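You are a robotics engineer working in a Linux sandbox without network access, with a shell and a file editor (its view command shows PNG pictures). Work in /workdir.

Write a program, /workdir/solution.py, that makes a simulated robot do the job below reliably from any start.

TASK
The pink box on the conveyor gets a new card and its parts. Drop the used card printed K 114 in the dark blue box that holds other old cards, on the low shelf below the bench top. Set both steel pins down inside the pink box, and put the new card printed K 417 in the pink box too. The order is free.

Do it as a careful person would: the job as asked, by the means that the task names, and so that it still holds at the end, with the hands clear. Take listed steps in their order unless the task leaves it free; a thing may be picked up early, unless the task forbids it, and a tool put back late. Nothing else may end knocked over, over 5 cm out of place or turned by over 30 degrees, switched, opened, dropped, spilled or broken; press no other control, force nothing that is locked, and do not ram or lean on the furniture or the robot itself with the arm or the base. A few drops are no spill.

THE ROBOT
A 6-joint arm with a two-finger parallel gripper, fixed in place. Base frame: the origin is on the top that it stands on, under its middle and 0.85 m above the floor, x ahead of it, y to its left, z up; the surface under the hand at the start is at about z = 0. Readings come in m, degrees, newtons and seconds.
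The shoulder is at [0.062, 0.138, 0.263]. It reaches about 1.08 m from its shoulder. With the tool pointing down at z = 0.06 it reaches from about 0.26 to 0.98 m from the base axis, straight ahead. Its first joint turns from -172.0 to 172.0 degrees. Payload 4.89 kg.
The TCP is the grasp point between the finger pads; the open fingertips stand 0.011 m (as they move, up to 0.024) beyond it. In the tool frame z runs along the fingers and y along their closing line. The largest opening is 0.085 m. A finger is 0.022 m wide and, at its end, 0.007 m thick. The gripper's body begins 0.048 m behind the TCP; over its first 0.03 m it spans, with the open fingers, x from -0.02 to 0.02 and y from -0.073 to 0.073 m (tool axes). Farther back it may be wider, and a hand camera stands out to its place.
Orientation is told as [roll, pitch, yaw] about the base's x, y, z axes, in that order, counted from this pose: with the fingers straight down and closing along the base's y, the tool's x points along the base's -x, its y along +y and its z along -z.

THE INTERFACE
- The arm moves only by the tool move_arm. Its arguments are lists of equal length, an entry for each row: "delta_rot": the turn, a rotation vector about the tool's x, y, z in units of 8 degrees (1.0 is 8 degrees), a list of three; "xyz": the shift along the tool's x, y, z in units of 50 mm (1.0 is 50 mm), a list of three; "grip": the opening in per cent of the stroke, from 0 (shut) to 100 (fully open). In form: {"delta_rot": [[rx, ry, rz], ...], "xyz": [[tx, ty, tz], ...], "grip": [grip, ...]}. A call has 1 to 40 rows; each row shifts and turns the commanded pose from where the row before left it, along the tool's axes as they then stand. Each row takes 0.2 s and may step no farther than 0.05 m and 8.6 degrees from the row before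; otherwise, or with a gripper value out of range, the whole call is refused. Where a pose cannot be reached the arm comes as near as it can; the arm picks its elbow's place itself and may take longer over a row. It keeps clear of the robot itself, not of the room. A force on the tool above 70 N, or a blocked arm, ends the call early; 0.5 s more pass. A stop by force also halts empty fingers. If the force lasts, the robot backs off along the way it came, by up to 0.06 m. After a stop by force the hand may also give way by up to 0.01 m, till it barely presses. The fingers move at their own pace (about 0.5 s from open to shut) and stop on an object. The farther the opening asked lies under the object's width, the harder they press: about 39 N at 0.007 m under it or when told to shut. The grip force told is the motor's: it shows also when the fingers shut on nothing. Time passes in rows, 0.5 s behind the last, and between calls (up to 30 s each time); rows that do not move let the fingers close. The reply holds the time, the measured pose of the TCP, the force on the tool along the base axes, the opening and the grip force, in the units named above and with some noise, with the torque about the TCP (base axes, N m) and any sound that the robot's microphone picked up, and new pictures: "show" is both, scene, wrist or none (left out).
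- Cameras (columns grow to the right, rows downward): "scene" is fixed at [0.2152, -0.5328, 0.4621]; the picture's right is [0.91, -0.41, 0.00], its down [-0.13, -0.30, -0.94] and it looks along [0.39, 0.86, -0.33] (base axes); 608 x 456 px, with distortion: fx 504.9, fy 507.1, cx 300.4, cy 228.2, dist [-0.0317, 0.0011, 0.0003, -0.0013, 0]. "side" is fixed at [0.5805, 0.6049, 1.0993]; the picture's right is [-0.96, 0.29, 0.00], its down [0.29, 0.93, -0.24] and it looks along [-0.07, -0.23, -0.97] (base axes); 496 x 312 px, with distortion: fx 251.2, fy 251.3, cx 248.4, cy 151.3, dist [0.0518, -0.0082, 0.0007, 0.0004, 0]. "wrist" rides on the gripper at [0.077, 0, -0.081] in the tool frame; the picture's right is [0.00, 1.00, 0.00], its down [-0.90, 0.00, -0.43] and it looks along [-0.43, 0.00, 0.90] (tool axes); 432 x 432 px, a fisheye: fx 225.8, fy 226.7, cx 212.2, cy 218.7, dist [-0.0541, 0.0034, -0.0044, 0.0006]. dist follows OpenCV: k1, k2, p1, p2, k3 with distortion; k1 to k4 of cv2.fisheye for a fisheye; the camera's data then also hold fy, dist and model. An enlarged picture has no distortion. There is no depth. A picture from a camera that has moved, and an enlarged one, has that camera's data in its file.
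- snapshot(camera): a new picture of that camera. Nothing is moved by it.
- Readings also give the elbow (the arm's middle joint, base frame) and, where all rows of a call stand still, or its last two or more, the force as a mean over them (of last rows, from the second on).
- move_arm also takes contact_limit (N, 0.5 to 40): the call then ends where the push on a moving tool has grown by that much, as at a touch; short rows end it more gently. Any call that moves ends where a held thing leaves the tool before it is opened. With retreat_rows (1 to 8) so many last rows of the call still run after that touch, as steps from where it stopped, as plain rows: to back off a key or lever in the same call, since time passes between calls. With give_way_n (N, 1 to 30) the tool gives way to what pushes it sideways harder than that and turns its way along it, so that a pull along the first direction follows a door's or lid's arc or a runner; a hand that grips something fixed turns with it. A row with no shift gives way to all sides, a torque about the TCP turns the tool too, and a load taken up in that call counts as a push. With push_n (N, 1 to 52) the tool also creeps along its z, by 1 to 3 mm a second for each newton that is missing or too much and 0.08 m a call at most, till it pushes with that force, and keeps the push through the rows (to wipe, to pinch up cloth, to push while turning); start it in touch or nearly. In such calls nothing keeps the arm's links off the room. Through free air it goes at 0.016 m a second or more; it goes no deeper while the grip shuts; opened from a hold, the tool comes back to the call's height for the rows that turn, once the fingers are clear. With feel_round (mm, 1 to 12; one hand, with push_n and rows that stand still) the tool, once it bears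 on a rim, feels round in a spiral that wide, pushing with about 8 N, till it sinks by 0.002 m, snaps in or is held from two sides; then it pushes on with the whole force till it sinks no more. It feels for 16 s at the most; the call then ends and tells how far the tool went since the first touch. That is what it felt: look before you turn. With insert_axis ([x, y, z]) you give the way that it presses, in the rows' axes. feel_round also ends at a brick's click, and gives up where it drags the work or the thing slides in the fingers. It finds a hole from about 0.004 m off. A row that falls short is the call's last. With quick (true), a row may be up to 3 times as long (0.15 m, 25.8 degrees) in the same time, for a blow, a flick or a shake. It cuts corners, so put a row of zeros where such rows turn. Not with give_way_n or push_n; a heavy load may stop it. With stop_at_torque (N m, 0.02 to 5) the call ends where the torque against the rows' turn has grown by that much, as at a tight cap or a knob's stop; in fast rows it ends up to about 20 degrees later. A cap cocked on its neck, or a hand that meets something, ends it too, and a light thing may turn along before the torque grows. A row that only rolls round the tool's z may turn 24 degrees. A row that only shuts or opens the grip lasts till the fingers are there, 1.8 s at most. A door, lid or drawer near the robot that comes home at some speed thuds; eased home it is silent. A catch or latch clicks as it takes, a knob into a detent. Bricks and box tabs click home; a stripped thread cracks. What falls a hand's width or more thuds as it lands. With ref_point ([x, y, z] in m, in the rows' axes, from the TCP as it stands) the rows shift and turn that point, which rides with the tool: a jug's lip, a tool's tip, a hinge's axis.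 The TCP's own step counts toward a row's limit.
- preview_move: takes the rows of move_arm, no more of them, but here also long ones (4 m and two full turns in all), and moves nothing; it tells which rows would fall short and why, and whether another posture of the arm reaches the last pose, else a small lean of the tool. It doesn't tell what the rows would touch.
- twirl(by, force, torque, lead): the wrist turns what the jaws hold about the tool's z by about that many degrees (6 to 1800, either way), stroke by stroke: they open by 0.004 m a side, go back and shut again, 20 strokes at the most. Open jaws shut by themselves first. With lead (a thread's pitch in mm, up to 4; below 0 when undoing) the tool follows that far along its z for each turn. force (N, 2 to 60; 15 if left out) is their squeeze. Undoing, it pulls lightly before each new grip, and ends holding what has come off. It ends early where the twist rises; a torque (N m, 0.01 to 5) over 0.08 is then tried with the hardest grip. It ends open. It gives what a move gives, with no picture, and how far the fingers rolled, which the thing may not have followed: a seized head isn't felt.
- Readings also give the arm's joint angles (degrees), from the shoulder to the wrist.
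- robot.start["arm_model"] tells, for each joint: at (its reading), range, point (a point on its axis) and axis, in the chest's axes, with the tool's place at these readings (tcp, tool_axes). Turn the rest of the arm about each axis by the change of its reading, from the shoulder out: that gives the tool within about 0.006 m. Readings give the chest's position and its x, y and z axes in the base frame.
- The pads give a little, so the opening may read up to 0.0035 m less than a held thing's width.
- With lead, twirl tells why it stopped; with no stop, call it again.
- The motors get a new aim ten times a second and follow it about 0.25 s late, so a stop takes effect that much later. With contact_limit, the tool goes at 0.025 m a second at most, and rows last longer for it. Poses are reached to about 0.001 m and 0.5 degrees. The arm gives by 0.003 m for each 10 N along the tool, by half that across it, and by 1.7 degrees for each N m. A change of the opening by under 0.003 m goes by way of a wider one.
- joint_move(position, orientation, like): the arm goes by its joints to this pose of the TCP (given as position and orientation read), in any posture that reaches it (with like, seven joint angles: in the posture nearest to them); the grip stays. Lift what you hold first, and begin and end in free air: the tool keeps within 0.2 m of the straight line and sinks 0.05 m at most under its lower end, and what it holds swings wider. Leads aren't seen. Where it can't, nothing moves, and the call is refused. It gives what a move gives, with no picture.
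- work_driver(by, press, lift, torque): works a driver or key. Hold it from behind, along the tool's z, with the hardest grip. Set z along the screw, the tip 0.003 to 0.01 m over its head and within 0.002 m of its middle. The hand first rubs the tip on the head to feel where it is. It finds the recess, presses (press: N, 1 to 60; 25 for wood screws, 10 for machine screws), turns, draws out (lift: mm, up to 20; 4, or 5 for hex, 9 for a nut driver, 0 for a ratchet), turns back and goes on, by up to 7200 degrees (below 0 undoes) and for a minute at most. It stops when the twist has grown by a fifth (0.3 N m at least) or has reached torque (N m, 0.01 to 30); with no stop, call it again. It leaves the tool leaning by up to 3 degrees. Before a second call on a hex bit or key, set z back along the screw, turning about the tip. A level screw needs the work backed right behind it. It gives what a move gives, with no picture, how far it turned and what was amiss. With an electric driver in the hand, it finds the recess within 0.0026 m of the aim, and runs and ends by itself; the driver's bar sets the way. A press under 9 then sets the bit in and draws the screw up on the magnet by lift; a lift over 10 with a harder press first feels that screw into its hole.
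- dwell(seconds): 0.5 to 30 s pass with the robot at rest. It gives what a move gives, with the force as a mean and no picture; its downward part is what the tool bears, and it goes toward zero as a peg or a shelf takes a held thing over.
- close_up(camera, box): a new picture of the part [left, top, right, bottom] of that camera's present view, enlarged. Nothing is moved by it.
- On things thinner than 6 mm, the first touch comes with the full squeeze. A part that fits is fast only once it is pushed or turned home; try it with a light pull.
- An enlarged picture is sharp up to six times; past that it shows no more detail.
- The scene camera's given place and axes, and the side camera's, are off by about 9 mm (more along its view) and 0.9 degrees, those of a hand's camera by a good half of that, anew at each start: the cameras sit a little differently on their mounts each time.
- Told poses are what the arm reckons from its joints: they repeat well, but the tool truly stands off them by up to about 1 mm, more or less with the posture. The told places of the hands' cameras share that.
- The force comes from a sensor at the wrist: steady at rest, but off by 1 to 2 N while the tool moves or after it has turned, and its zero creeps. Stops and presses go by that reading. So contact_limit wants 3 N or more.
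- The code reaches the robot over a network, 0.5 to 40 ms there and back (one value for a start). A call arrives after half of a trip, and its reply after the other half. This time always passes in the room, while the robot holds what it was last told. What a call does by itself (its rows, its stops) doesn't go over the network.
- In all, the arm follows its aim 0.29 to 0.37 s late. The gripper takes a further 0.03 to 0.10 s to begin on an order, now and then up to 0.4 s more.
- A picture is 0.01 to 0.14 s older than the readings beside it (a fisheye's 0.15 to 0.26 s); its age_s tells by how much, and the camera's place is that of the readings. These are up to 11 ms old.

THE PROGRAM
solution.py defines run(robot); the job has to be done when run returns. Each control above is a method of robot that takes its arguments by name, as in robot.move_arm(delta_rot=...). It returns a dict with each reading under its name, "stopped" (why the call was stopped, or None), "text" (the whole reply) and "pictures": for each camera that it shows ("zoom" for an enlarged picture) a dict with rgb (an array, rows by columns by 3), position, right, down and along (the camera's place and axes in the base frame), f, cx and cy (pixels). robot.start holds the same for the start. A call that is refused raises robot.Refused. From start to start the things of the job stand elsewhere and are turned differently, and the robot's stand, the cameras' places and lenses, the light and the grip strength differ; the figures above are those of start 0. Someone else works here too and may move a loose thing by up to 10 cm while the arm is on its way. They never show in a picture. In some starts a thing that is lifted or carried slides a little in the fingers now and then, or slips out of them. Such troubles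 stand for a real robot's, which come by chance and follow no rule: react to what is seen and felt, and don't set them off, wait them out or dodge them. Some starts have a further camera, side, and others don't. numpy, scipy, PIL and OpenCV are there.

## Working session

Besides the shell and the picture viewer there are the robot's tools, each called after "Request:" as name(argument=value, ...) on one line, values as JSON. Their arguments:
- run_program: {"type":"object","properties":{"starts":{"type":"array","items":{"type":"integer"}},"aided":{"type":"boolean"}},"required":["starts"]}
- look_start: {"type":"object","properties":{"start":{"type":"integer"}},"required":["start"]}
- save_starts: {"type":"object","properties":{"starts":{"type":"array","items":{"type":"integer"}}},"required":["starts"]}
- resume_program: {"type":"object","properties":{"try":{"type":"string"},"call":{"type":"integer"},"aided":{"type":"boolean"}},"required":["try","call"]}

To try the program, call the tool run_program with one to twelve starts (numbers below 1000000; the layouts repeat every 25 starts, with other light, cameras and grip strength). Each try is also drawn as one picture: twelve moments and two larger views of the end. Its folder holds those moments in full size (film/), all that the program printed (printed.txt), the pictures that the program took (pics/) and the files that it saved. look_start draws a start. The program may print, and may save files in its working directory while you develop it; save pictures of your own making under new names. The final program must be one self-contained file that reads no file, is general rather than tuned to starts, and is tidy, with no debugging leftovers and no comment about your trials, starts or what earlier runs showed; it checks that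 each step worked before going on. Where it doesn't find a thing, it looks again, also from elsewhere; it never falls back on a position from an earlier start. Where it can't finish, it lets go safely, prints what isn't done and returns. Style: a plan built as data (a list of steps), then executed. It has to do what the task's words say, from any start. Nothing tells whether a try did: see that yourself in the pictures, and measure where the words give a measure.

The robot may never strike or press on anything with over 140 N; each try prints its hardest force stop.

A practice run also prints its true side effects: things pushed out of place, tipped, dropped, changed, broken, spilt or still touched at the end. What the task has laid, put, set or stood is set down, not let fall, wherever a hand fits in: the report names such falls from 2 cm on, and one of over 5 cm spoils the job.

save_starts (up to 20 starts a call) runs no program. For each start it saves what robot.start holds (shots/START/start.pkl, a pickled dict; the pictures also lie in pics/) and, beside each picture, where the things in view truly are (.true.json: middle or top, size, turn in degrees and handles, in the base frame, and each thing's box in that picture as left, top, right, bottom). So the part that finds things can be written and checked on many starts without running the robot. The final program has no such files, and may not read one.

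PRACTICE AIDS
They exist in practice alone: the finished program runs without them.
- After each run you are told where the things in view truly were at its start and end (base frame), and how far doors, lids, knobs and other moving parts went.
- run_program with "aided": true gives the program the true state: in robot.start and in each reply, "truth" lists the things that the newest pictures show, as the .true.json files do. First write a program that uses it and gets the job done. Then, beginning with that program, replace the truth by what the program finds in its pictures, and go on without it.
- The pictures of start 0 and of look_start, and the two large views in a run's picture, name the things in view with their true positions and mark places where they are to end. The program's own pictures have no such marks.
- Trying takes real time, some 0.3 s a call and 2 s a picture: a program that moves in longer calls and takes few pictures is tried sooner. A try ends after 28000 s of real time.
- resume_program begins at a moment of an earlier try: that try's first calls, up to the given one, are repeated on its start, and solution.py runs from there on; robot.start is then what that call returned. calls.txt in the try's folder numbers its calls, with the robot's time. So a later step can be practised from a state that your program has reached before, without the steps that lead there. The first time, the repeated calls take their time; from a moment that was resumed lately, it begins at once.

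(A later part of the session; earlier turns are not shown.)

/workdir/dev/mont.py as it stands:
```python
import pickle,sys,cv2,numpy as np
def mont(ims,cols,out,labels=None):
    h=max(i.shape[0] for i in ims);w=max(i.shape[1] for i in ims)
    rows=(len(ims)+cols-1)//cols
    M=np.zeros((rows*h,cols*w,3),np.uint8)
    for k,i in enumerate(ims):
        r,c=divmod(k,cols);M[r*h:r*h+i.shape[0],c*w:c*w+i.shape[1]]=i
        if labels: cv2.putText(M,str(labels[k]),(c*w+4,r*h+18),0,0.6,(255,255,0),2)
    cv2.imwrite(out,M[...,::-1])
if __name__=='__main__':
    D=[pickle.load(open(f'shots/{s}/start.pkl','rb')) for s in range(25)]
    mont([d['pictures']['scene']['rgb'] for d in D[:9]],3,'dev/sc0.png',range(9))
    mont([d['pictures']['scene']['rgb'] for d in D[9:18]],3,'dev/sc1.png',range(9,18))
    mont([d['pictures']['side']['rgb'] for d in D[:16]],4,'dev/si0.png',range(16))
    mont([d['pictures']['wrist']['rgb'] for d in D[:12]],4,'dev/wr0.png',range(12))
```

View /workdir/dev/sc0.png

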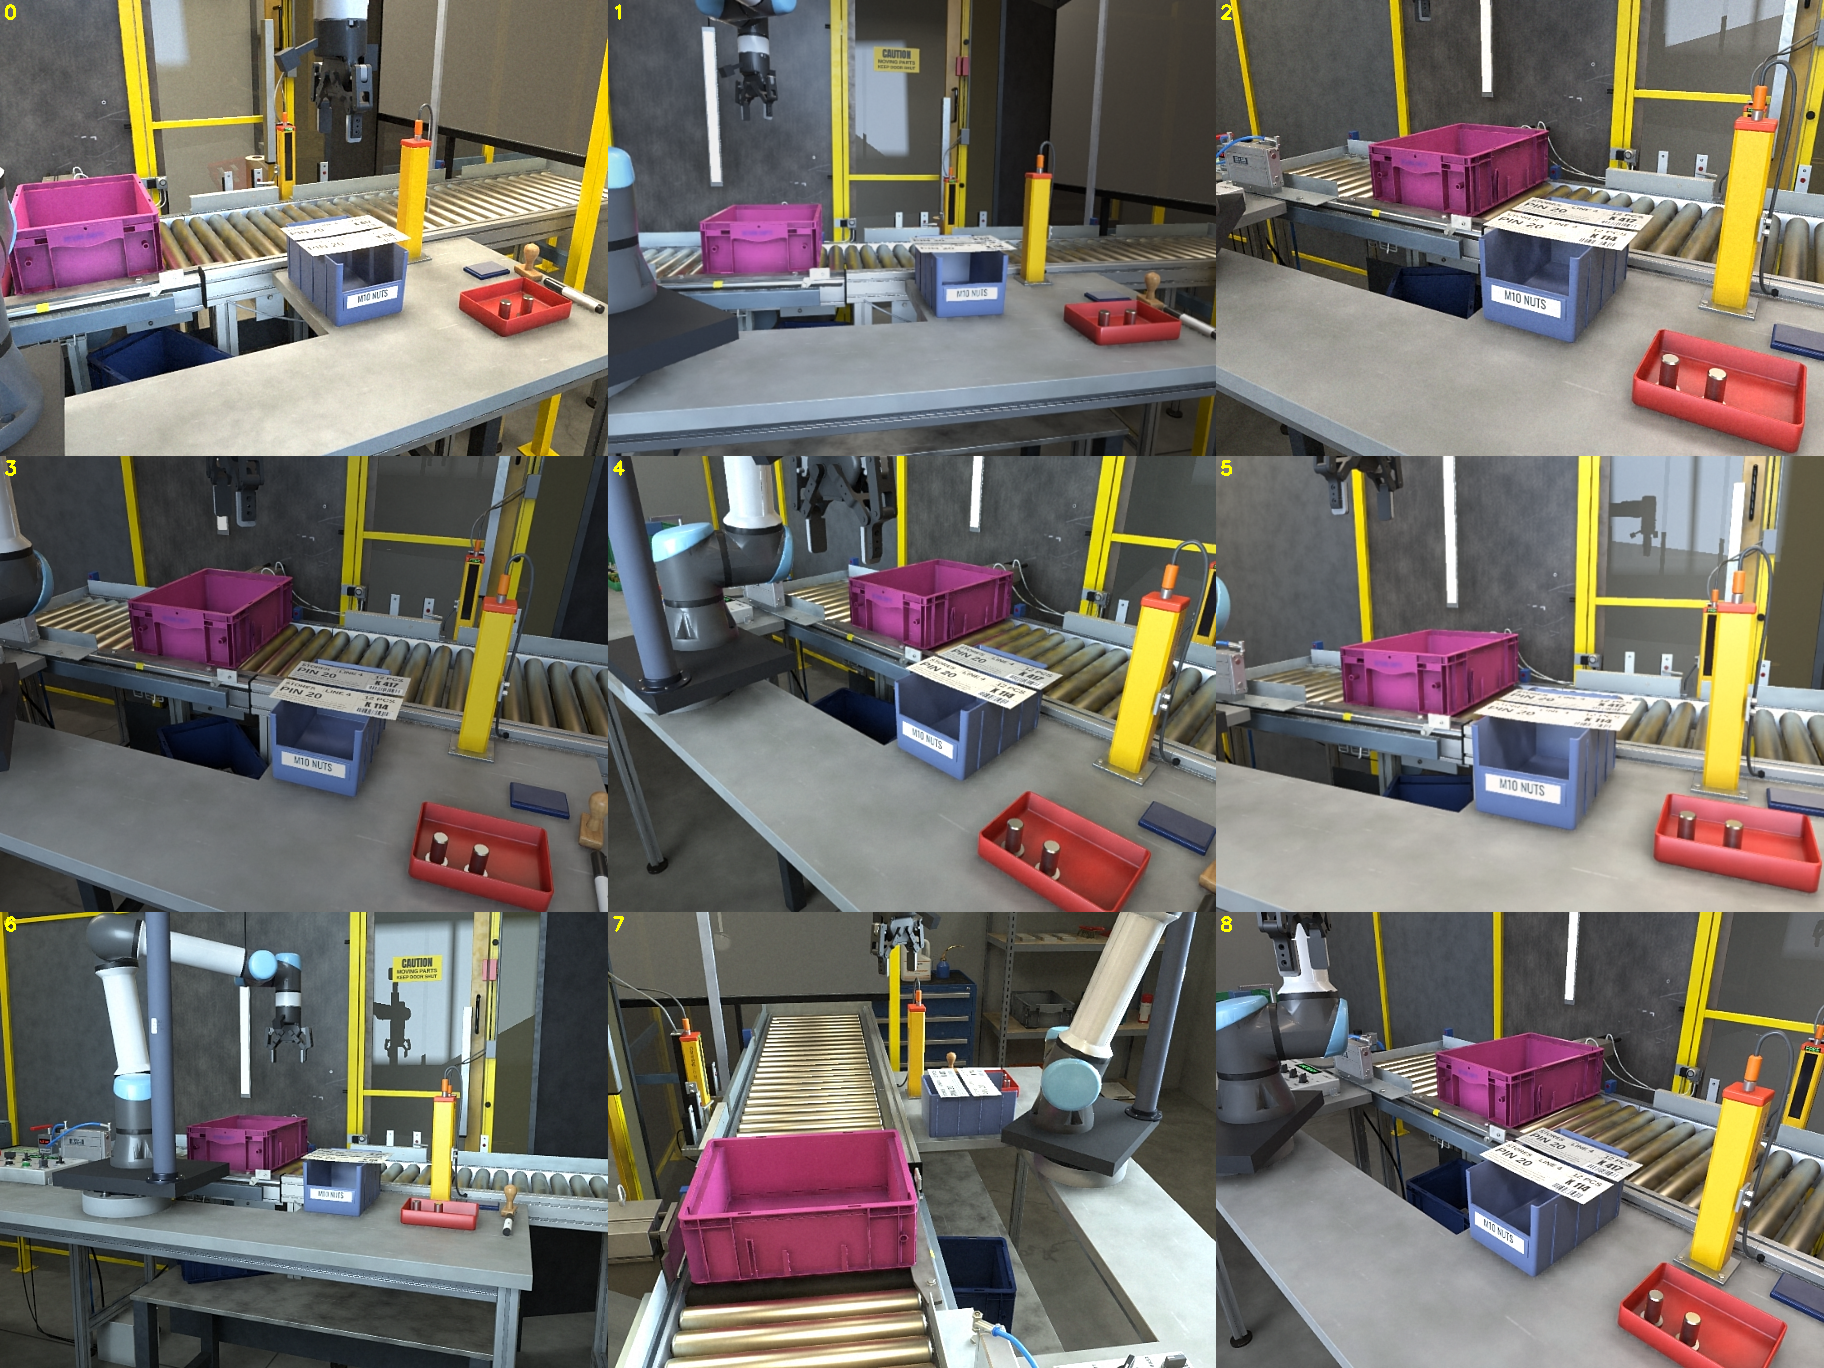

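View /workdir/dev/wr0.png

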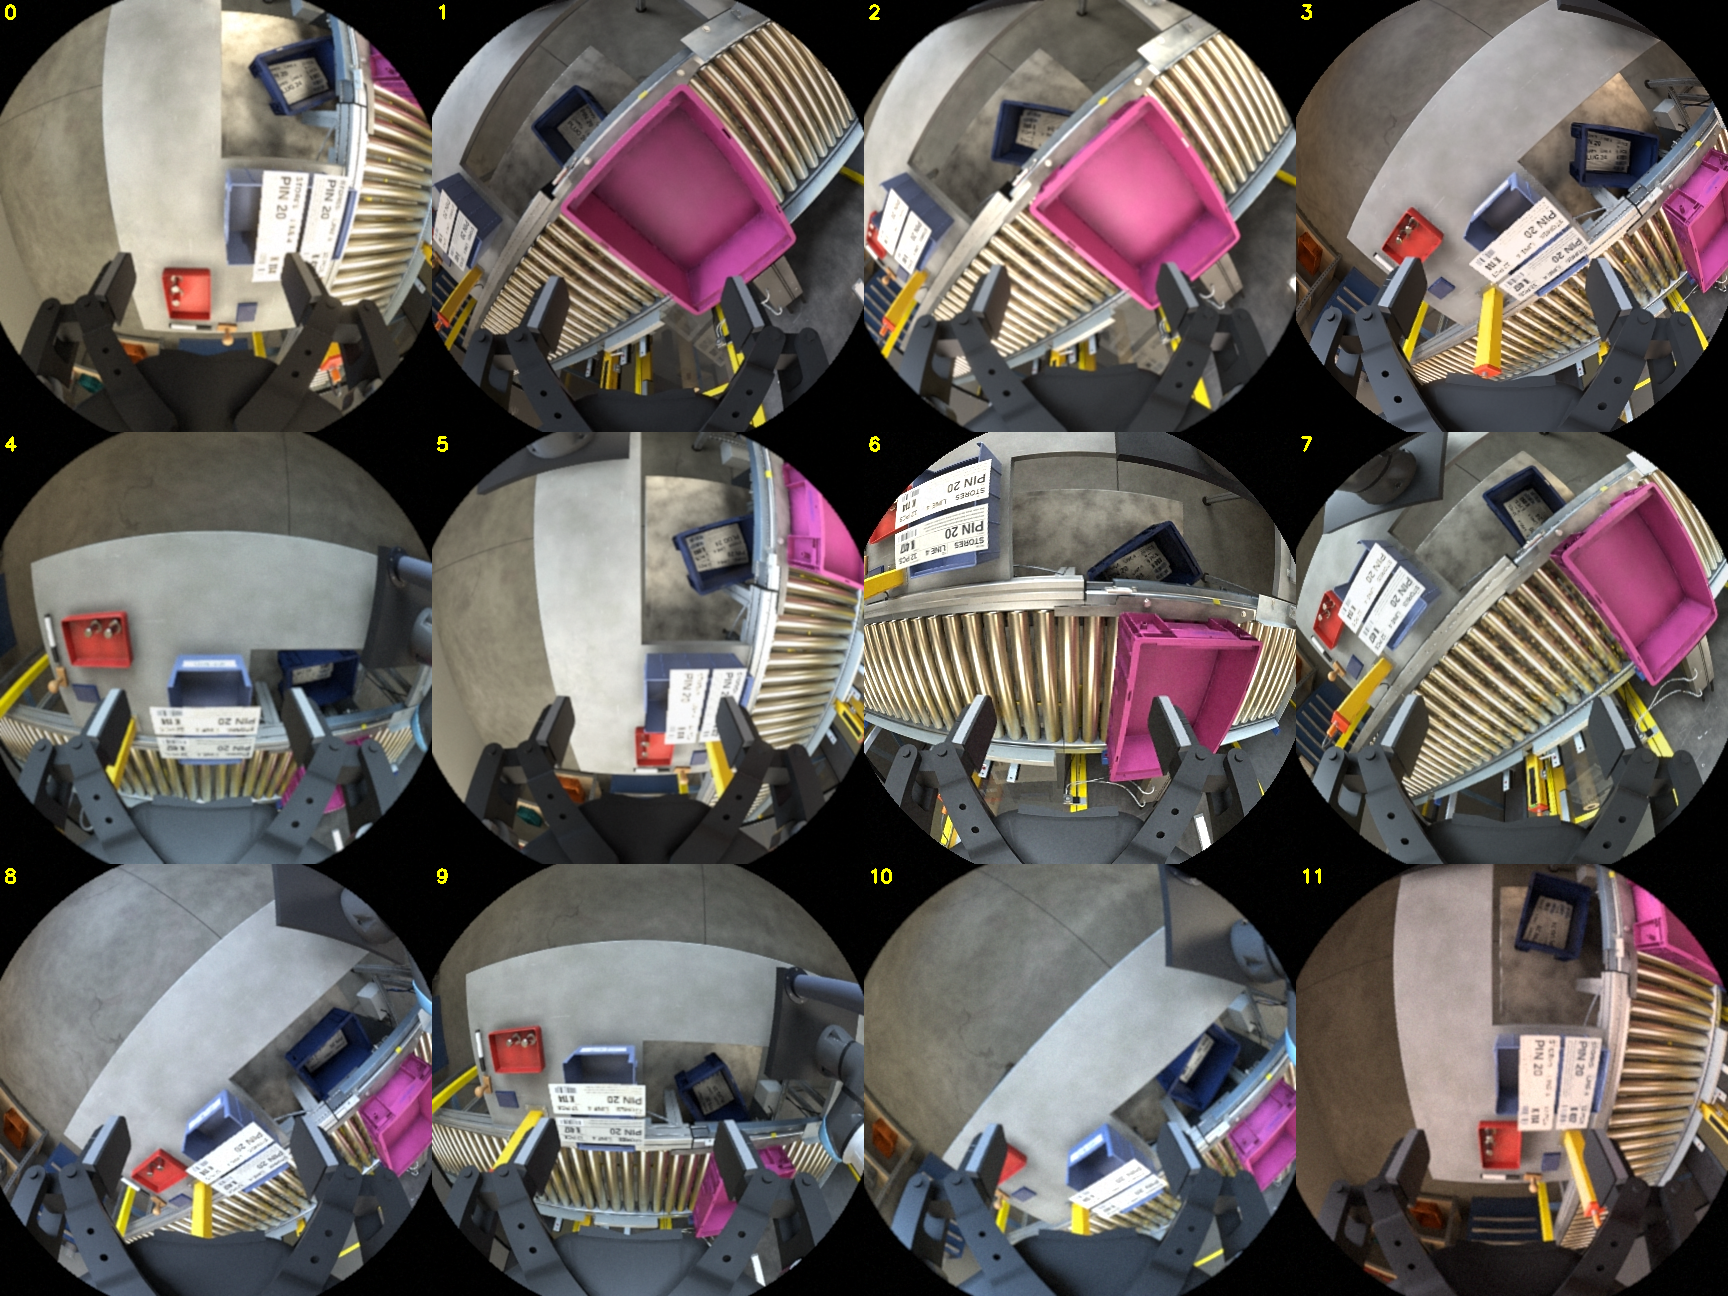

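View /workdir/dev/si0.png

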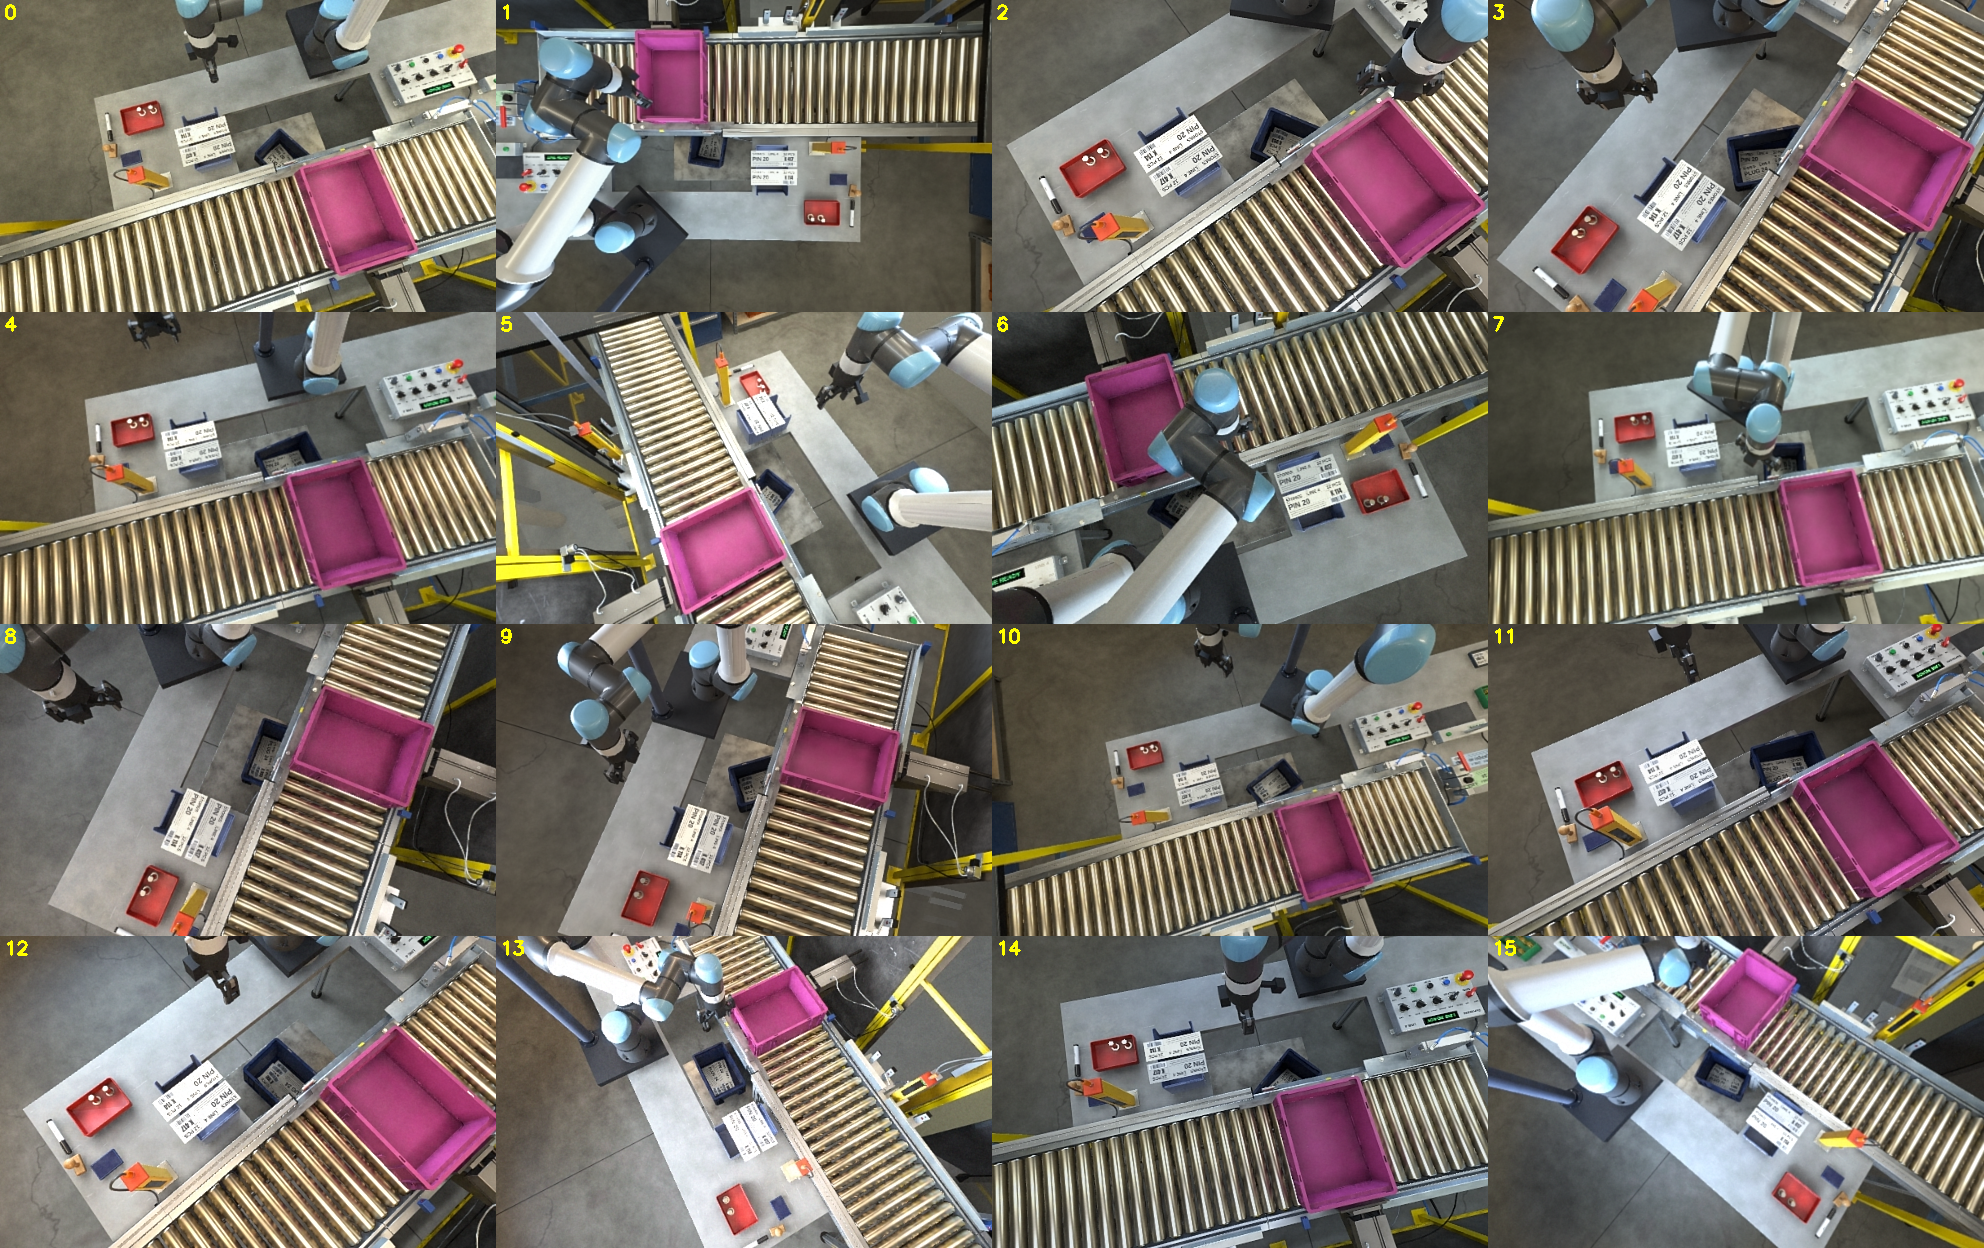

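```bash
cd /workdir; cat > dev/base0.py <<'E'
import pickle, numpy as np, cv2
from scipy.spatial.transform import Rotation as Rot
DOWN=np.diag([-1.,1.,-1.])
def down(yaw): return Rot.from_euler('z',yaw,degrees=True).as_matrix()@DOWN
def rot(ax,a): return Rot.from_rotvec(np.radians(a)*np.array(ax,float)).as_matrix()
class A:
    def __init__(s,robot):
        s.r=robot; s.last=robot.start; s.grip=100; s.log=[]
    def pose(s):
        return np.array(s.last['position']),Rot.from_euler('xyz',s.last['orientation'],degrees=True).as_matrix()@DOWN
    def go(s,p,R=None,grip=None,step=0.04,**kw):
        p0,R0=s.pose(); p=np.array(p,float)
        if R is None: R=R0
        if grip is not None: s.grip=grip
        rv=Rot.from_matrix(R0.T@R).as_rotvec()
        n=int(max(1,np.ceil(np.linalg.norm(p-p0)/step),np.ceil(np.degrees(np.linalg.norm(rv))/7.5)))
        xyz=[];dr=[]
        for i in range(n):
            Ri=R0@Rot.from_rotvec(rv*i/n).as_matrix()
            xyz.append((Ri.T@(p-p0)/n/0.05).tolist());dr.append((np.degrees(rv)/n/8).tolist())
        for i in range(0,n,40):
            s.last=s.r.move_arm(delta_rot=dr[i:i+40],xyz=xyz[i:i+40],grip=[s.grip]*len(xyz[i:i+40]),**kw)
        q,Q=s.pose()
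        print('go',p.round(4),'err',((q-p)*1000).round(1),np.degrees(Rot.from_matrix(Q@R.T).as_rotvec()).round(2),s.last['stopped'],'F',s.last['force'],'w',s.last['grip_width'],s.last['grip_force'],s.last['joint angles'])
        return s.last
    def setgrip(s,g,n=2,**kw):
        s.grip=g
        s.last=s.r.move_arm(delta_rot=[[0,0,0]]*n,xyz=[[0,0,0]]*n,grip=[g]*n,**kw)
        print('grip',g,s.last['position'],s.last['stopped'],'F',s.last['force'],'w',s.last['grip_width'],s.last['grip_force'])
    def snap(s,cam='wrist',tag=''):
        r=s.r.snapshot(camera=cam); s.log.append((tag,r)); return r
    def zoom(s,cam,box,tag=''):
        r=s.r.close_up(camera=cam,box=box); s.log.append((tag,r)); return r
    def save(s): pickle.dump(s.log,open('log.pkl','wb'))
def show(r,*names):
    for t in r.get('truth',[]):
        if t['name'] in names: print('   ',t)
E
cat dev/base0.py - > solution.py <<'E'
def run(robot):
    a=A(robot)
    print(robot.start.get('truth'))
    a.go([0.67,0.2875,0.26],down(0)); r=a.snap(); print(r['text'])
    r=a.zoom('wrist',[108,60,324,276]); print(r['text'],{k:v for k,v in r['pictures']['zoom'].items() if k!='rgb'},r['pictures']['zoom']['rgb'].shape)
    a.go([0.67,0.243,0.16],down(0),grip=95); a.snap()
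    a.go([0.67,0.243,0.131],down(0),contact_limit=4); r=a.snap(); show(r,'used card','box card')
    for g in (88,84,80):
        a.setgrip(g); r=a.snap(); show(r,'used card','box card')
    a.zoom('scene',[270,170,430,290])
    a.go([0.67,0.243,0.20],down(0),step=0.01); r=a.snap(); show(r,'used card','box card');print(a.last['text'])
    a.zoom('scene',[270,130,430,250])
    for g in (75,70,60,50):
        a.setgrip(g); r=a.snap(); show(r,'used card','box card')
        a.zoom('scene',[270,130,430,250])
    a.save()
E
```

```text
(no output)
```

Request:
run_program(starts=[0], aided=true)

```text
start 0: the program ran to its end; ended at 17 s after 29 calls; force stops 0; side effects: old card is still touched; picture: runs/003_start0/film.png
truly, at the start (base frame, m): used card middle [0.67, 0.245, 0.125], turned 0.0 degrees; small plastic box middle [0.315, 0.419, -0.223], turned -151.0 degrees; steel pin middle [0.868, 0.043, 0.027], turned 47.0 degrees; plastic box middle [0.2, 0.7, 0.074], turned 0.0 degrees; steel pin middle [0.918, 0.04, 0.027], turned 52.0 degrees; box card middle [0.67, 0.33, 0.125], turned 0.0 degrees; parts bin middle [0.661, 0.275, 0.063], turned 0.0 degrees
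truly, at the end (base frame, m): used card middle [0.67, 0.243, 0.198], turned 0.0 degrees; small plastic box middle [0.315, 0.419, -0.223], turned -151.0 degrees; steel pin middle [0.868, 0.043, 0.027], turned 47.0 degrees; plastic box middle [0.2, 0.7, 0.074], turned 0.0 degrees; steel pin middle [0.918, 0.04, 0.027], turned 52.0 degrees; box card middle [0.67, 0.33, 0.125], turned 0.0 degrees; parts bin middle [0.661, 0.275, 0.063], turned 0.0 degrees; parts tray middle [0.92, 0.069, 0.018], turned 0.0 degrees; ink pad middle [1.008, 0.234, 0.006], turned 0.0 degrees; rubber stamp middle [1.075, 0.179, 0.039], turned 80.0 degrees
  {'name': 'used card', 'centre': [0.67, 0.244, 0.131], 'size': [0.21, 0.074, 0.0], 'yaw': 0.0, 'tilt': 0, 'foot_top_z': [0.122, 0.14]}
    {'name': 'box card', 'centre': [0.67, 0.33, 0.125], 'size': [0.21, 0.074, 0.0], 'yaw': 0.0, 'tilt': 0, 'foot_top_z': [0.124, 0.126]}
go [0.67  0.243 0.2  ] err [-0.3  0.1 -0.2] [ 0.   0.  -0.2] None F [0.0, -0.1, -1.1] w 0.0684 3.5 [9.9, 28.4, 0.0, 91.4, 119.8, 90.0, 10.1]
    {'name': 'used card', 'centre': [0.67, 0.243, 0.196], 'size': [0.21, 0.074, 0.0], 'yaw': 0.0, 'tilt': 0, 'foot_top_z': [0.188, 0.203]}
    {'name': 'box card', 'centre': [0.67, 0.33, 0.125], 'size': [0.21, 0.074, 0.0], 'yaw': 0.0, 'tilt': 0, 'foot_top_z': [0.124, 0.126]}
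t: 12.3
position: [0.6697, 0.2431, 0.1998]
orientation: [0.0, 0.0, -0.2]
force: [0.0, -0.1, -1.1]
wrist_torque: [0.03, 0.01, -0.01]
grip_width: 0.0684
grip_force: 3.5
joint angles: [9.9, 28.4, 0.0, 91.4, 119.8, 90.0, 10.1]
elbow: [0.2579, 0.0421, 0.6371]
joints allow a turn about the tool's z of: [160.0, -180.0]
chest position: [-0.0001, -0.0001, 0.263]
chest axes: [[1.0, 0.0, 0.0], [0.0, 1.0, 0.0], [0.0, 0.0, 1.0]]
grip 75 [0.6698, 0.2431, 0.1999] None F [-0.2, -0.4, -0.9] w 0.0633 3.8
    {'name': 'used card', 'centre': [0.67, 0.243, 0.197], 'size': [0.21, 0.074, 0.0], 'yaw': 0.0, 'tilt': 0, 'foot_top_z': [0.188, 0.206]}
    {'name': 'box card', 'centre': [0.67, 0.33, 0.125], 'size': [0.21, 0.074, 0.0], 'yaw': 0.0, 'tilt': 0, 'foot_top_z': [0.124, 0.126]}
grip 70 [0.6698, 0.2431, 0.1999] None F [-0.1, -0.2, -1.0] w 0.0593 3.4
    {'name': 'used card', 'centre': [0.67, 0.243, 0.197], 'size': [0.21, 0.074, 0.0], 'yaw': 0.0, 'tilt': 0, 'foot_top_z': [0.187, 0.207]}
    {'name': 'box card', 'centre': [0.67, 0.33, 0.125], 'size': [0.21, 0.074, 0.0], 'yaw': 0.0, 'tilt': 0, 'foot_top_z': [0.124, 0.126]}
grip 60 [0.6698, 0.2431, 0.1998] None F [0.0, -0.3, -0.7] w 0.0503 3.9
    {'name': 'used card', 'centre': [0.67, 0.243, 0.198], 'size': [0.21, 0.074, 0.0], 'yaw': 0.0, 'tilt': 0, 'foot_top_z': [0.186, 0.209]}
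    {'name': 'box card', 'centre': [0.67, 0.33, 0.125], 'size': [0.21, 0.074, 0.0], 'yaw': 0.0, 'tilt': 0, 'foot_top_z': [0.124, 0.126]}
grip 50 [0.6698, 0.2431, 0.1998] None F [-0.3, -0.5, -0.7] w 0.0405 4.4
    {'name': 'used card', 'centre': [0.67, 0.243, 0.198], 'size': [0.21, 0.074, 0.0], 'yaw': 0.0, 'tilt': 0, 'foot_top_z': [0.185, 0.21]}
    {'name': 'box card', 'centre': [0.67, 0.33, 0.125], 'size': [0.21, 0.074, 0.0], 'yaw': 0.0, 'tilt': 0, 'foot_top_z': [0.124, 0.126]}
```

```bash
cd /workdir; ls runs/003_start0 runs/003_start0/*/; cut -c1-400 runs/003_start0/printed.txt | head -50; cat runs/003_start0/calls.txt | cut -c1-150; cat > dev/pm.py <<'E'
import sys,glob,cv2,os
sys.path.insert(0,'dev')
from mont import mont
# usage: pm.py out cols size files...
out,cols,size=sys.argv[1],int(sys.argv[2]),int(sys.argv[3])
fs=sys.argv[4:]
ims=[]
for f in fs:
    i=cv2.imread(f)[...,::-1]; k=size/max(i.shape[:2]); ims.append(cv2.resize(i,None,fx=k,fy=k,interpolation=cv2.INTER_AREA if k<1 else cv2.INTER_CUBIC))
mont(ims,cols,out,[os.path.basename(f)[:-4] if 'film.png' not in f else f.split('/')[1] for f in fs])
E
python dev/pm.py dev/a.png 4 432 runs/003_start0/pics/0*[1-9]*_{wrist,zoom}*.png
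```

```text
runs/003_start0:
calls.txt
film
film.png
log.pkl
pics
printed.txt
solution.py

runs/003_start0/film/:
00_0s.png
01_0s.png
02_7s.png
03_7s.png
04_7s.png
05_12s.png
06_12s.png
07_17s.png
08_17s.png
09_17s.png
10_17s.png
11_17s.png

runs/003_start0/pics/:
000_scene.json
000_scene.png
000_side.json
000_side.png
000_wrist.json
000_wrist.png
002_wrist.json
002_wrist.png
003_zoom.json
003_zoom.png
005_wrist.json
005_wrist.png
008_wrist.json
008_wrist.png
010_wrist.json
010_wrist.png
012_wrist.json
012_wrist.png
014_wrist.json
014_wrist.png
015_zoom.json
015_zoom.png
018_wrist.json
018_wrist.png
019_zoom.json
019_zoom.png
021_wrist.json
021_wrist.png
022_zoom.json
022_zoom.png
024_wrist.json
024_wrist.png
025_zoom.json
025_zoom.png
027_wrist.json
027_wrist.png
028_zoom.json
028_zoom.png
031_wrist.json
031_wrist.png
032_zoom.json
032_zoom.png
[{'name': 'used card', 'centre': [0.67, 0.245, 0.125], 'size': [0.21, 0.074, 0.0], 'yaw': 0.0, 'tilt': 0, 'foot_top_z': [0.124, 0.127]}, {'name': 'small plastic box', 'centre': [0.315, 0.419, -0.223], 'size': [0.198, 0.297, 0.148], 'yaw': -151.0, 'tilt': 0, 'foot_top_z': [-0.297, -0.149], 'handles': [[0.244, 0.547, -0.184], [0.386, 0.291, -0.184]]}, {'name': 'steel pin', 'centre': [0.868, 0.043, 0
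go [0.67   0.2875 0.26  ] err [-0.3 -0.8  0.3] [ 0.   0.1 -0.1] None F [0.1, 0.7, 0.3] w 0.0851 0.1 [13.7, 27.1, 0.0, 83.6, 110.7, 90.0, 13.8]
taken
1.39 times; it has an f, cx and cy of its own {'position': array([0.5923, 0.2875, 0.3428]), 'right': array([ 1.e-03,  1.e+00, -7.e-04]), 'down': array([ 9.028e-01, -6.000e-04,  4.301e-01]), 'along': array([ 0.4301, -0.0011, -0.9028]), 'f': 313.1, 'cx': 205.8, 'cy': 330.3, 'age_s': 0.176} (432, 432, 3)
go [0.67  0.243 0.16 ] err [ 0.8  0.6 -0.6] [ 0.   0.1 -0.1] None F [0.7, 0.5, 0.5] w 0.0811 0.0 [10.0, 31.5, 0.0, 93.3, 124.7, 90.0, 10.1]
go [0.67  0.243 0.131] err [0.2 0.4 0.1] [-0.2 -0.3  0.4] None F [-1.0, 0.2, -0.3] w 0.0811 0.1 [10.1, 33.6, 0.0, 94.9, 128.8, 90.3, 9.7]
    {'name': 'used card', 'centre': [0.67, 0.245, 0.125], 'size': [0.21, 0.074, 0.0], 'yaw': 0.0, 'tilt': 0, 'foot_top_z': [0.124, 0.127]}
    {'name': 'box card', 'centre': [0.67, 0.33, 0.125], 'size': [0.21, 0.074, 0.0], 'yaw': 0.0, 'tilt': 0, 'foot_top_z': [0.124, 0.127]}
grip 88 [0.6703, 0.2436, 0.1311] None F [-0.7, -0.8, -0.4] w 0.0752 0.1
    {'name': 'used card', 'centre': [0.67, 0.244, 0.125], 'size': [0.21, 0.074, 0.0], 'yaw': 0.0, 'tilt': 0, 'foot_top_z': [0.124, 0.126]}
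    {'name': 'box card', 'centre': [0.67, 0.33, 0.125], 'size': [0.21, 0.074, 0.0], 'yaw': 0.0, 'tilt': 1, 'foot_top_z': [0.123, 0.128]}
grip 84 [0.6703, 0.2436, 0.1311] None F [-0.9, -0.8, -0.3] w 0.0716 3.0
    {'name': 'used card', 'centre': [0.67, 0.244, 0.129], 'size': [0.21, 0.074, 0.0], 'yaw': 0.0, 'tilt': 0, 'foot_top_z': [0.123, 0.135]}
    {'name': 'box card', 'centre': [0.67, 0.33, 0.125], 'size': [0.21, 0.074, 0.0], 'yaw': 0.0, 'tilt': 0, 'foot_top_z': [0.124, 0.126]}
grip 80 [0.6703, 0.2436, 0.1311] None F [-0.6, -0.5, -0.5] w 0.0684 3.5
    {'name': 'used card', 'centre': [0.67, 0.244, 0.131], 'size': [0.21, 0.074, 0.0], 'yaw': 0.0, 'tilt': 0, 'foot_top_z': [0.122, 0.14]}
    {'name': 'box card', 'centre': [0.67, 0.33, 0.125], 'size': [0.21, 0.074, 0.0], 'yaw': 0.0, 'tilt': 0, 'foot_top_z': [0.124, 0.126]}
go [0.67  0.243 0.2  ] err [-0.3  0.1 -0.2] [ 0.   0.  -0.2] None F [0.0, -0.1, -1.1] w 0.0684 3.5 [9.9, 28.4, 0.0, 91.4, 119.8, 90.0, 10.1]
    {'name': 'used card', 'centre': [0.67, 0.243, 0.196], 'size': [0.21, 0.074, 0.0], 'yaw': 0.0, 'tilt': 0, 'foot_top_z': [0.188, 0.203]}
    {'name': 'box card', 'centre': [0.67, 0.33, 0.125], 'size': [0.21, 0.074, 0.0], 'yaw': 0.0, 'tilt': 0, 'foot_top_z': [0.124, 0.126]}
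t: 12.3
position: [0.6697, 0.2431, 0.1998]
orientation: [0.0, 0.0, -0.2]
force: [0.0, -0.1, -1.1]
wrist_torque: [0.03, 0.01, -0.01]
grip_width: 0.0684
grip_force: 3.5
joint angles: [9.9, 28.4, 0.0, 91.4, 119.8, 90.0, 10.1]
elbow: [0.2579, 0.0421, 0.6371]
joints allow a turn about the tool's z of: [160.0, -180.0]
chest position: [-0.0001, -0.0001, 0.263]
chest axes: [[1.0, 0.0, 0.0], [0.0, 1.0, 0.0], [0.0, 0.0, 1.0]]
grip 75 [0.6698, 0.2431, 0.1999] None F [-0.2, -0.4, -0.9] w 0.0633 3.8
    {'name': 'used card', 'centre': [0.67, 0.243, 0.197], 'size': [0.21, 0.074, 0.0], 'yaw': 0.0, 'tilt': 0, 'foot_top_z': [0.188, 0.206]}
    {'name': 'box card', 'centre': [0.67, 0.33, 0.125], 'size': [0.21, 0.074, 0.0], 'yaw': 0.0, 'tilt': 0, 'foot_top_z': [0.124, 0.126]}
grip 70 [0.6698, 0.2431, 0.1999] None F [-0.1, -0.2, -1.0] w 0.0593 3.4
    {'name': 'used card', 'centre': [0.67, 0.243, 0.197], 'size': [0.21, 0.074, 0.0], 'yaw': 0.0, 'tilt': 0, 'foot_top_z': [0.187, 0.207]}
    {'name': 'box card', 'centre': [0.67, 0.33, 0.125], 'size': [0.21, 0.074, 0.0], 'yaw': 0.0, 'tilt': 0, 'foot_top_z': [0.124, 0.126]}
grip 60 [0.6698, 0.2431, 0.1998] None F [0.0, -0.3, -0.7] w 0.0503 3.9
    {'name': 'used card', 'centre': [0.67, 0.243, 0.198], 'size': [0.21, 0.074, 0.0], 'yaw': 0.0, 'tilt': 0, 'foot_top_z': [0.186, 0.209]}
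    {'name': 'box card', 'centre': [0.67, 0.33, 0.125], 'size': [0.21, 0.074, 0.0], 'yaw': 0.0, 'tilt': 0, 'foot_top_z': [0.124, 0.126]}
grip 50 [0.6698, 0.2431, 0.1998] None F [-0.3, -0.5, -0.7] w 0.0405 4.4
    {'name': 'used card', 'centre': [0.67, 0.243, 0.198], 'size': [0.21, 0.074, 0.0], 'yaw': 0.0, 'tilt': 0, 'foot_top_z': [0.185, 0.21]}
    {'name': 'box card', 'centre': [0.67, 0.33, 0.125], 'size': [0.21, 0.074, 0.0], 'yaw': 0.0, 'tilt': 0, 'foot_top_z': [0.124, 0.126]}
1 2.8 s move_arm
2 2.8 s snapshot
3 2.8 s close_up
4 4.9 s move_arm
5 5.0 s snapshot
6 6.8 s move_arm
7 6.8 s snapshot
8 7.8 s move_arm
9 7.8 s snapshot
10 8.9 s move_arm
11 8.9 s snapshot
12 10.2 s move_arm
13 10.2 s snapshot
14 10.2 s close_up
15 12.3 s move_arm
16 12.3 s snapshot
17 12.4 s close_up
18 13.4 s move_arm
19 13.4 s snapshot
20 13.5 s close_up
21 14.7 s move_arm
22 14.8 s snapshot
23 14.8 s close_up
24 16.1 s move_arm
25 16.1 s snapshot
26 16.1 s close_up
27 17.4 s move_arm
28 17.4 s snapshot
29 17.4 s close_up
```

View /workdir/dev/a.png

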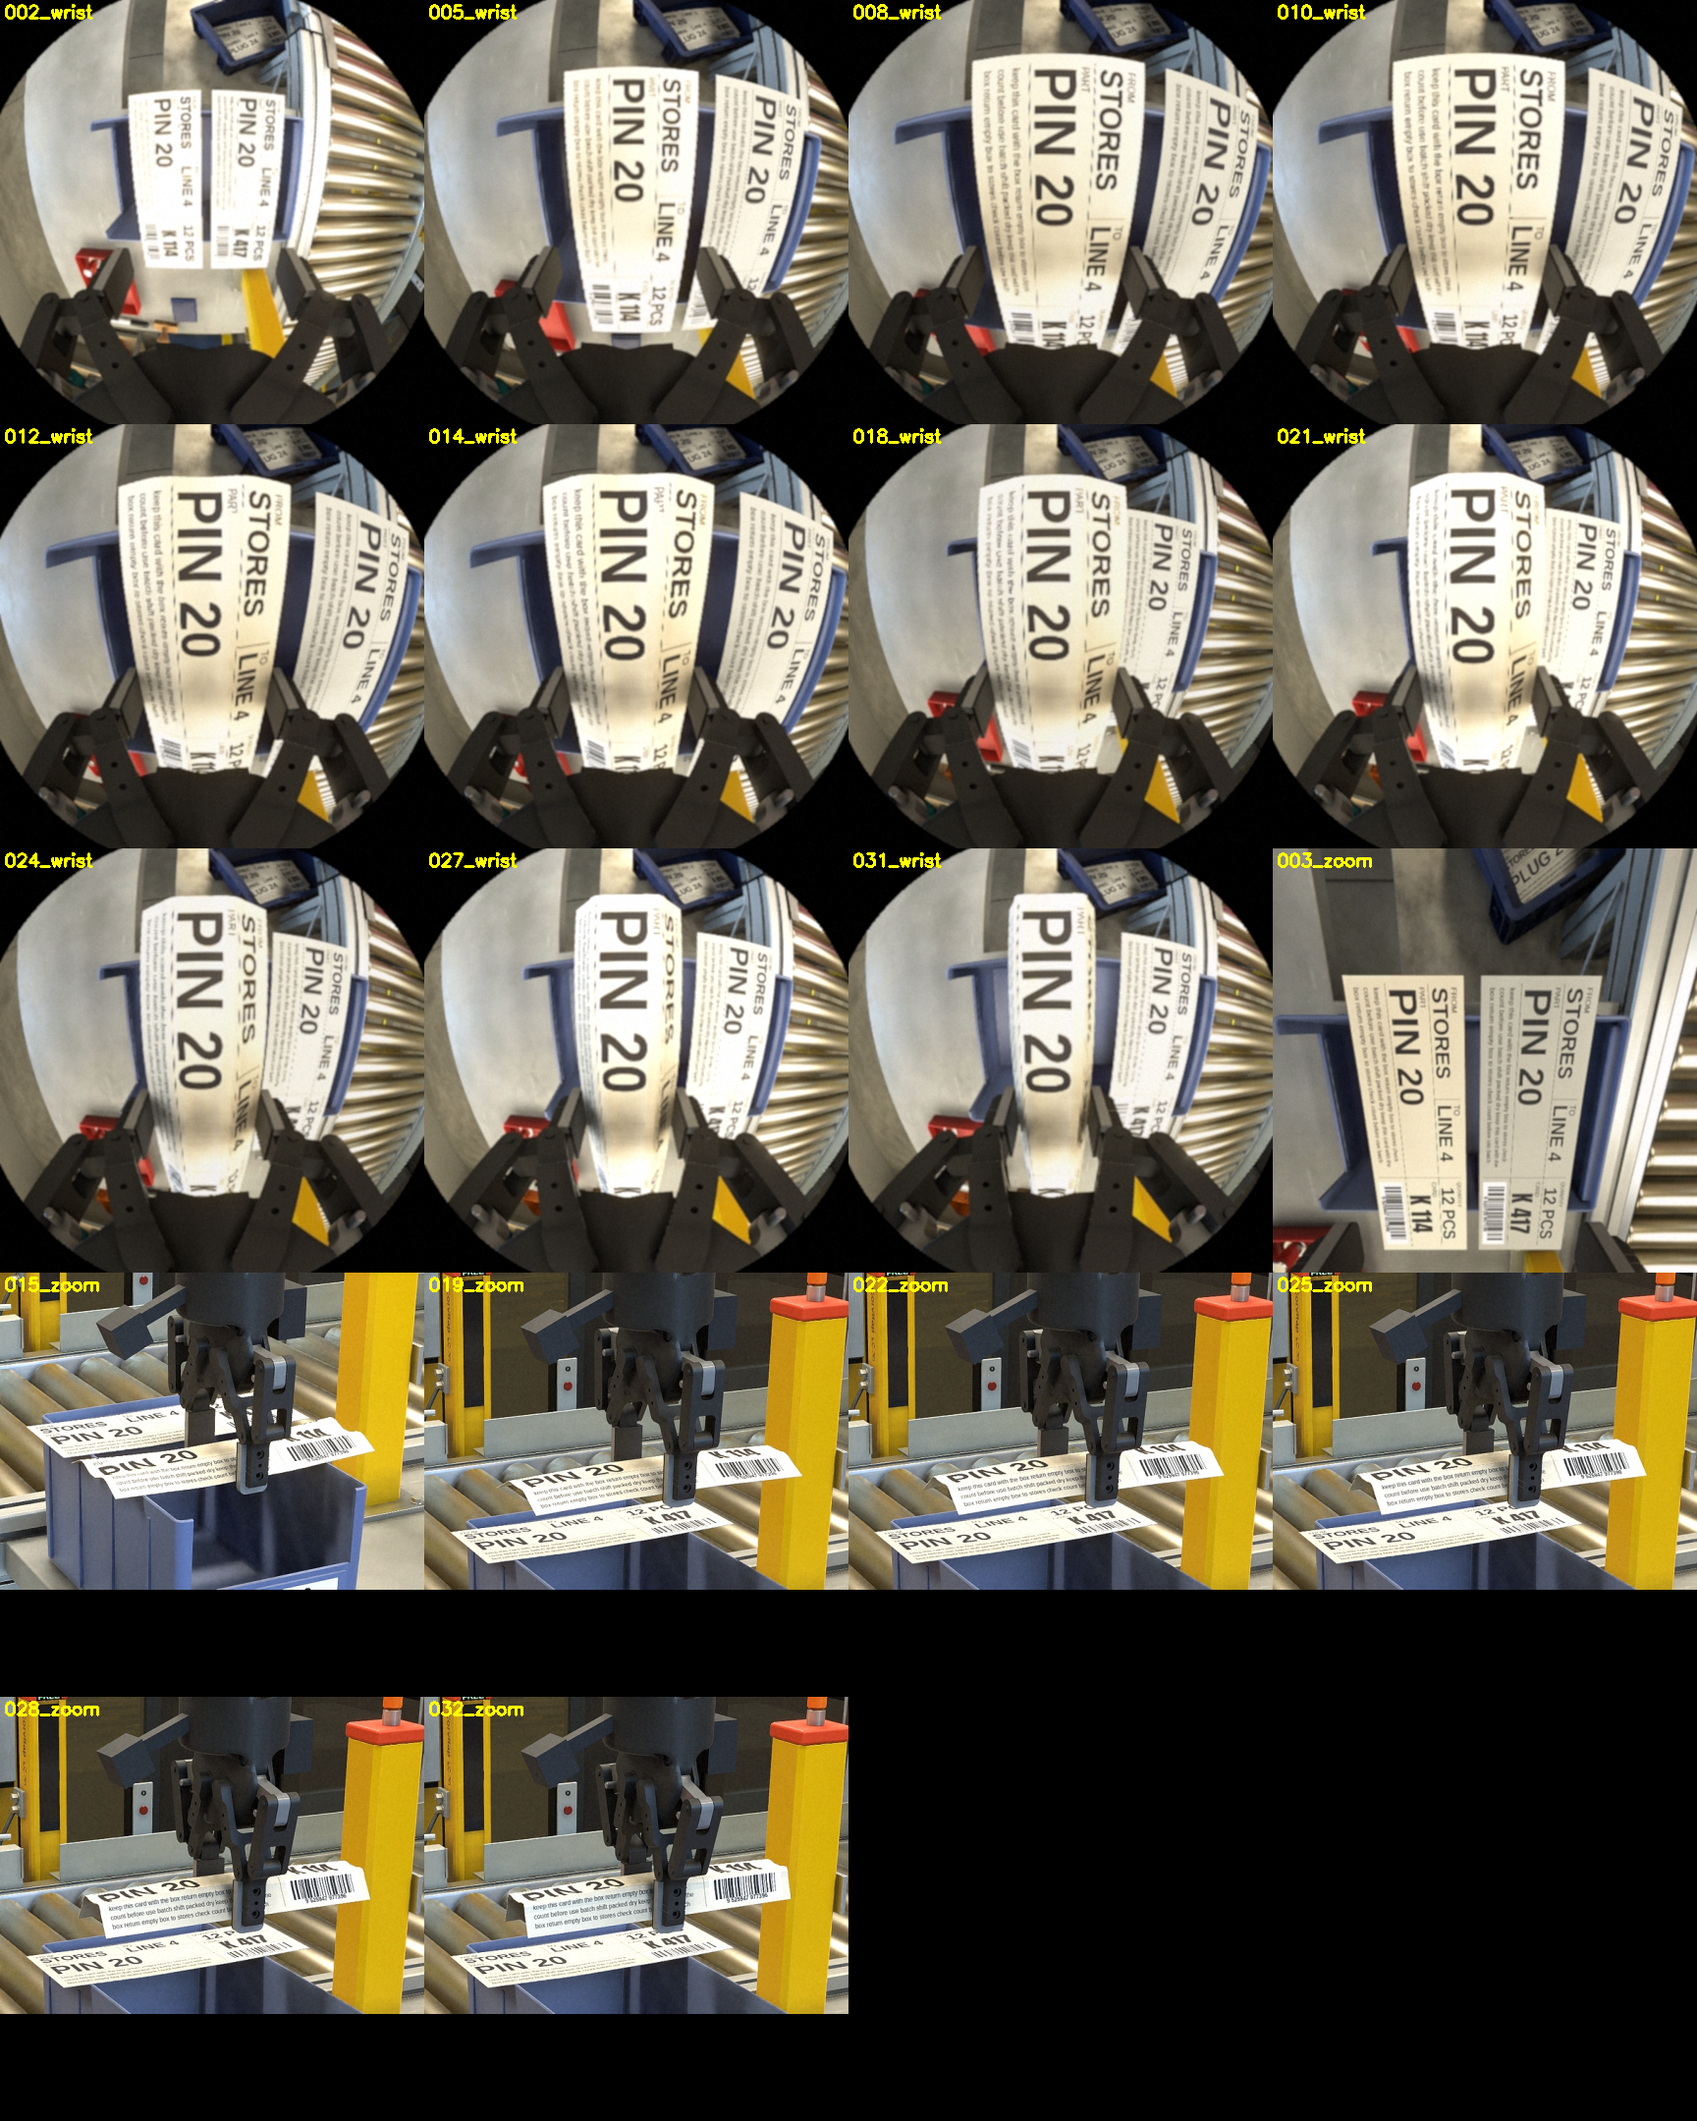

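```bash
cd /workdir; cat dev/base0.py - > solution.py <<'E'
def run(robot):
    a=A(robot)
    a.zoom('scene',[40,230,340,420],'gap')
    a.zoom('scene',[440,230,608,356],'tray')
    a.zoom('scene',[480,280,560,340],'tray')
    a.go([0.72,0.2875,0.30],down(0)); a.snap(tag='c'); a.zoom('wrist',[100,20,324,244],'c')
    a.go([0.67,0.33,0.28],down(90)); a.snap(tag='c'); a.zoom('wrist',[100,20,324,244],'c')
    a.go([0.67,0.23,0.28],down(-90)); a.snap(tag='c'); a.zoom('wrist',[100,20,324,244],'c')
    a.go([0.75,0.06,0.28],down(0)); a.snap(tag='t')
    a.go([0.92,0.05,0.15],down(0)); a.snap(tag='t'); a.zoom('wrist',[140,60,284,204],'t')
    a.go([0.75,0.06,0.28],down(0));
    a.go([0.40,0.30,0.35],down(0)); a.snap(tag='g'); a.zoom('wrist',[80,10,344,274],'g')
    a.go([0.30,0.35,0.30],down(90)); a.snap(tag='g'); a.zoom('wrist',[80,10,344,274],'g')
    a.go([0.30,0.27,0.08],down(90)); a.snap(tag='g'); a.zoom('wrist',[60,50,364,354],'g')
    a.go([0.30,0.30,-0.05],down(90)); a.snap(tag='g'); a.zoom('wrist',[60,50,364,354],'g')
    a.go([0.35,0.31,0.05],down(0)); a.snap(tag='g'); a.zoom('wrist',[60,20,364,324],'g')
    a.go([0.35,0.31,0.30],down(0))
    a.go([0.67,0.243,0.20],down(0),grip=95)
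    a.go([0.67,0.243,0.15],down(0),grip=95)
    a.go([0.67,0.243,0.128],down(0),contact_limit=4)
    a.setgrip(78)
    a.go([0.67,0.243,0.30],down(0))
    a.go([0.2,0.7,0.30],down(90)); a.snap(tag='p')
    a.go([0.2,0.7,0.06],down(90)); r=a.snap(tag='p');show(r,'used card')
    a.go([0.2,0.7,0.01],down(90),contact_limit=4); r=a.snap(tag='p');show(r,'used card');print(a.last['text'])
    a.setgrip(100); r=a.snap(tag='p');show(r,'used card')
    a.go([0.2,0.75,0.30],down(90)); r=a.snap(tag='p');show(r,'used card');a.zoom('wrist',[60,20,364,324],'p')
    a.save()
E
```

```text
(no output)
```

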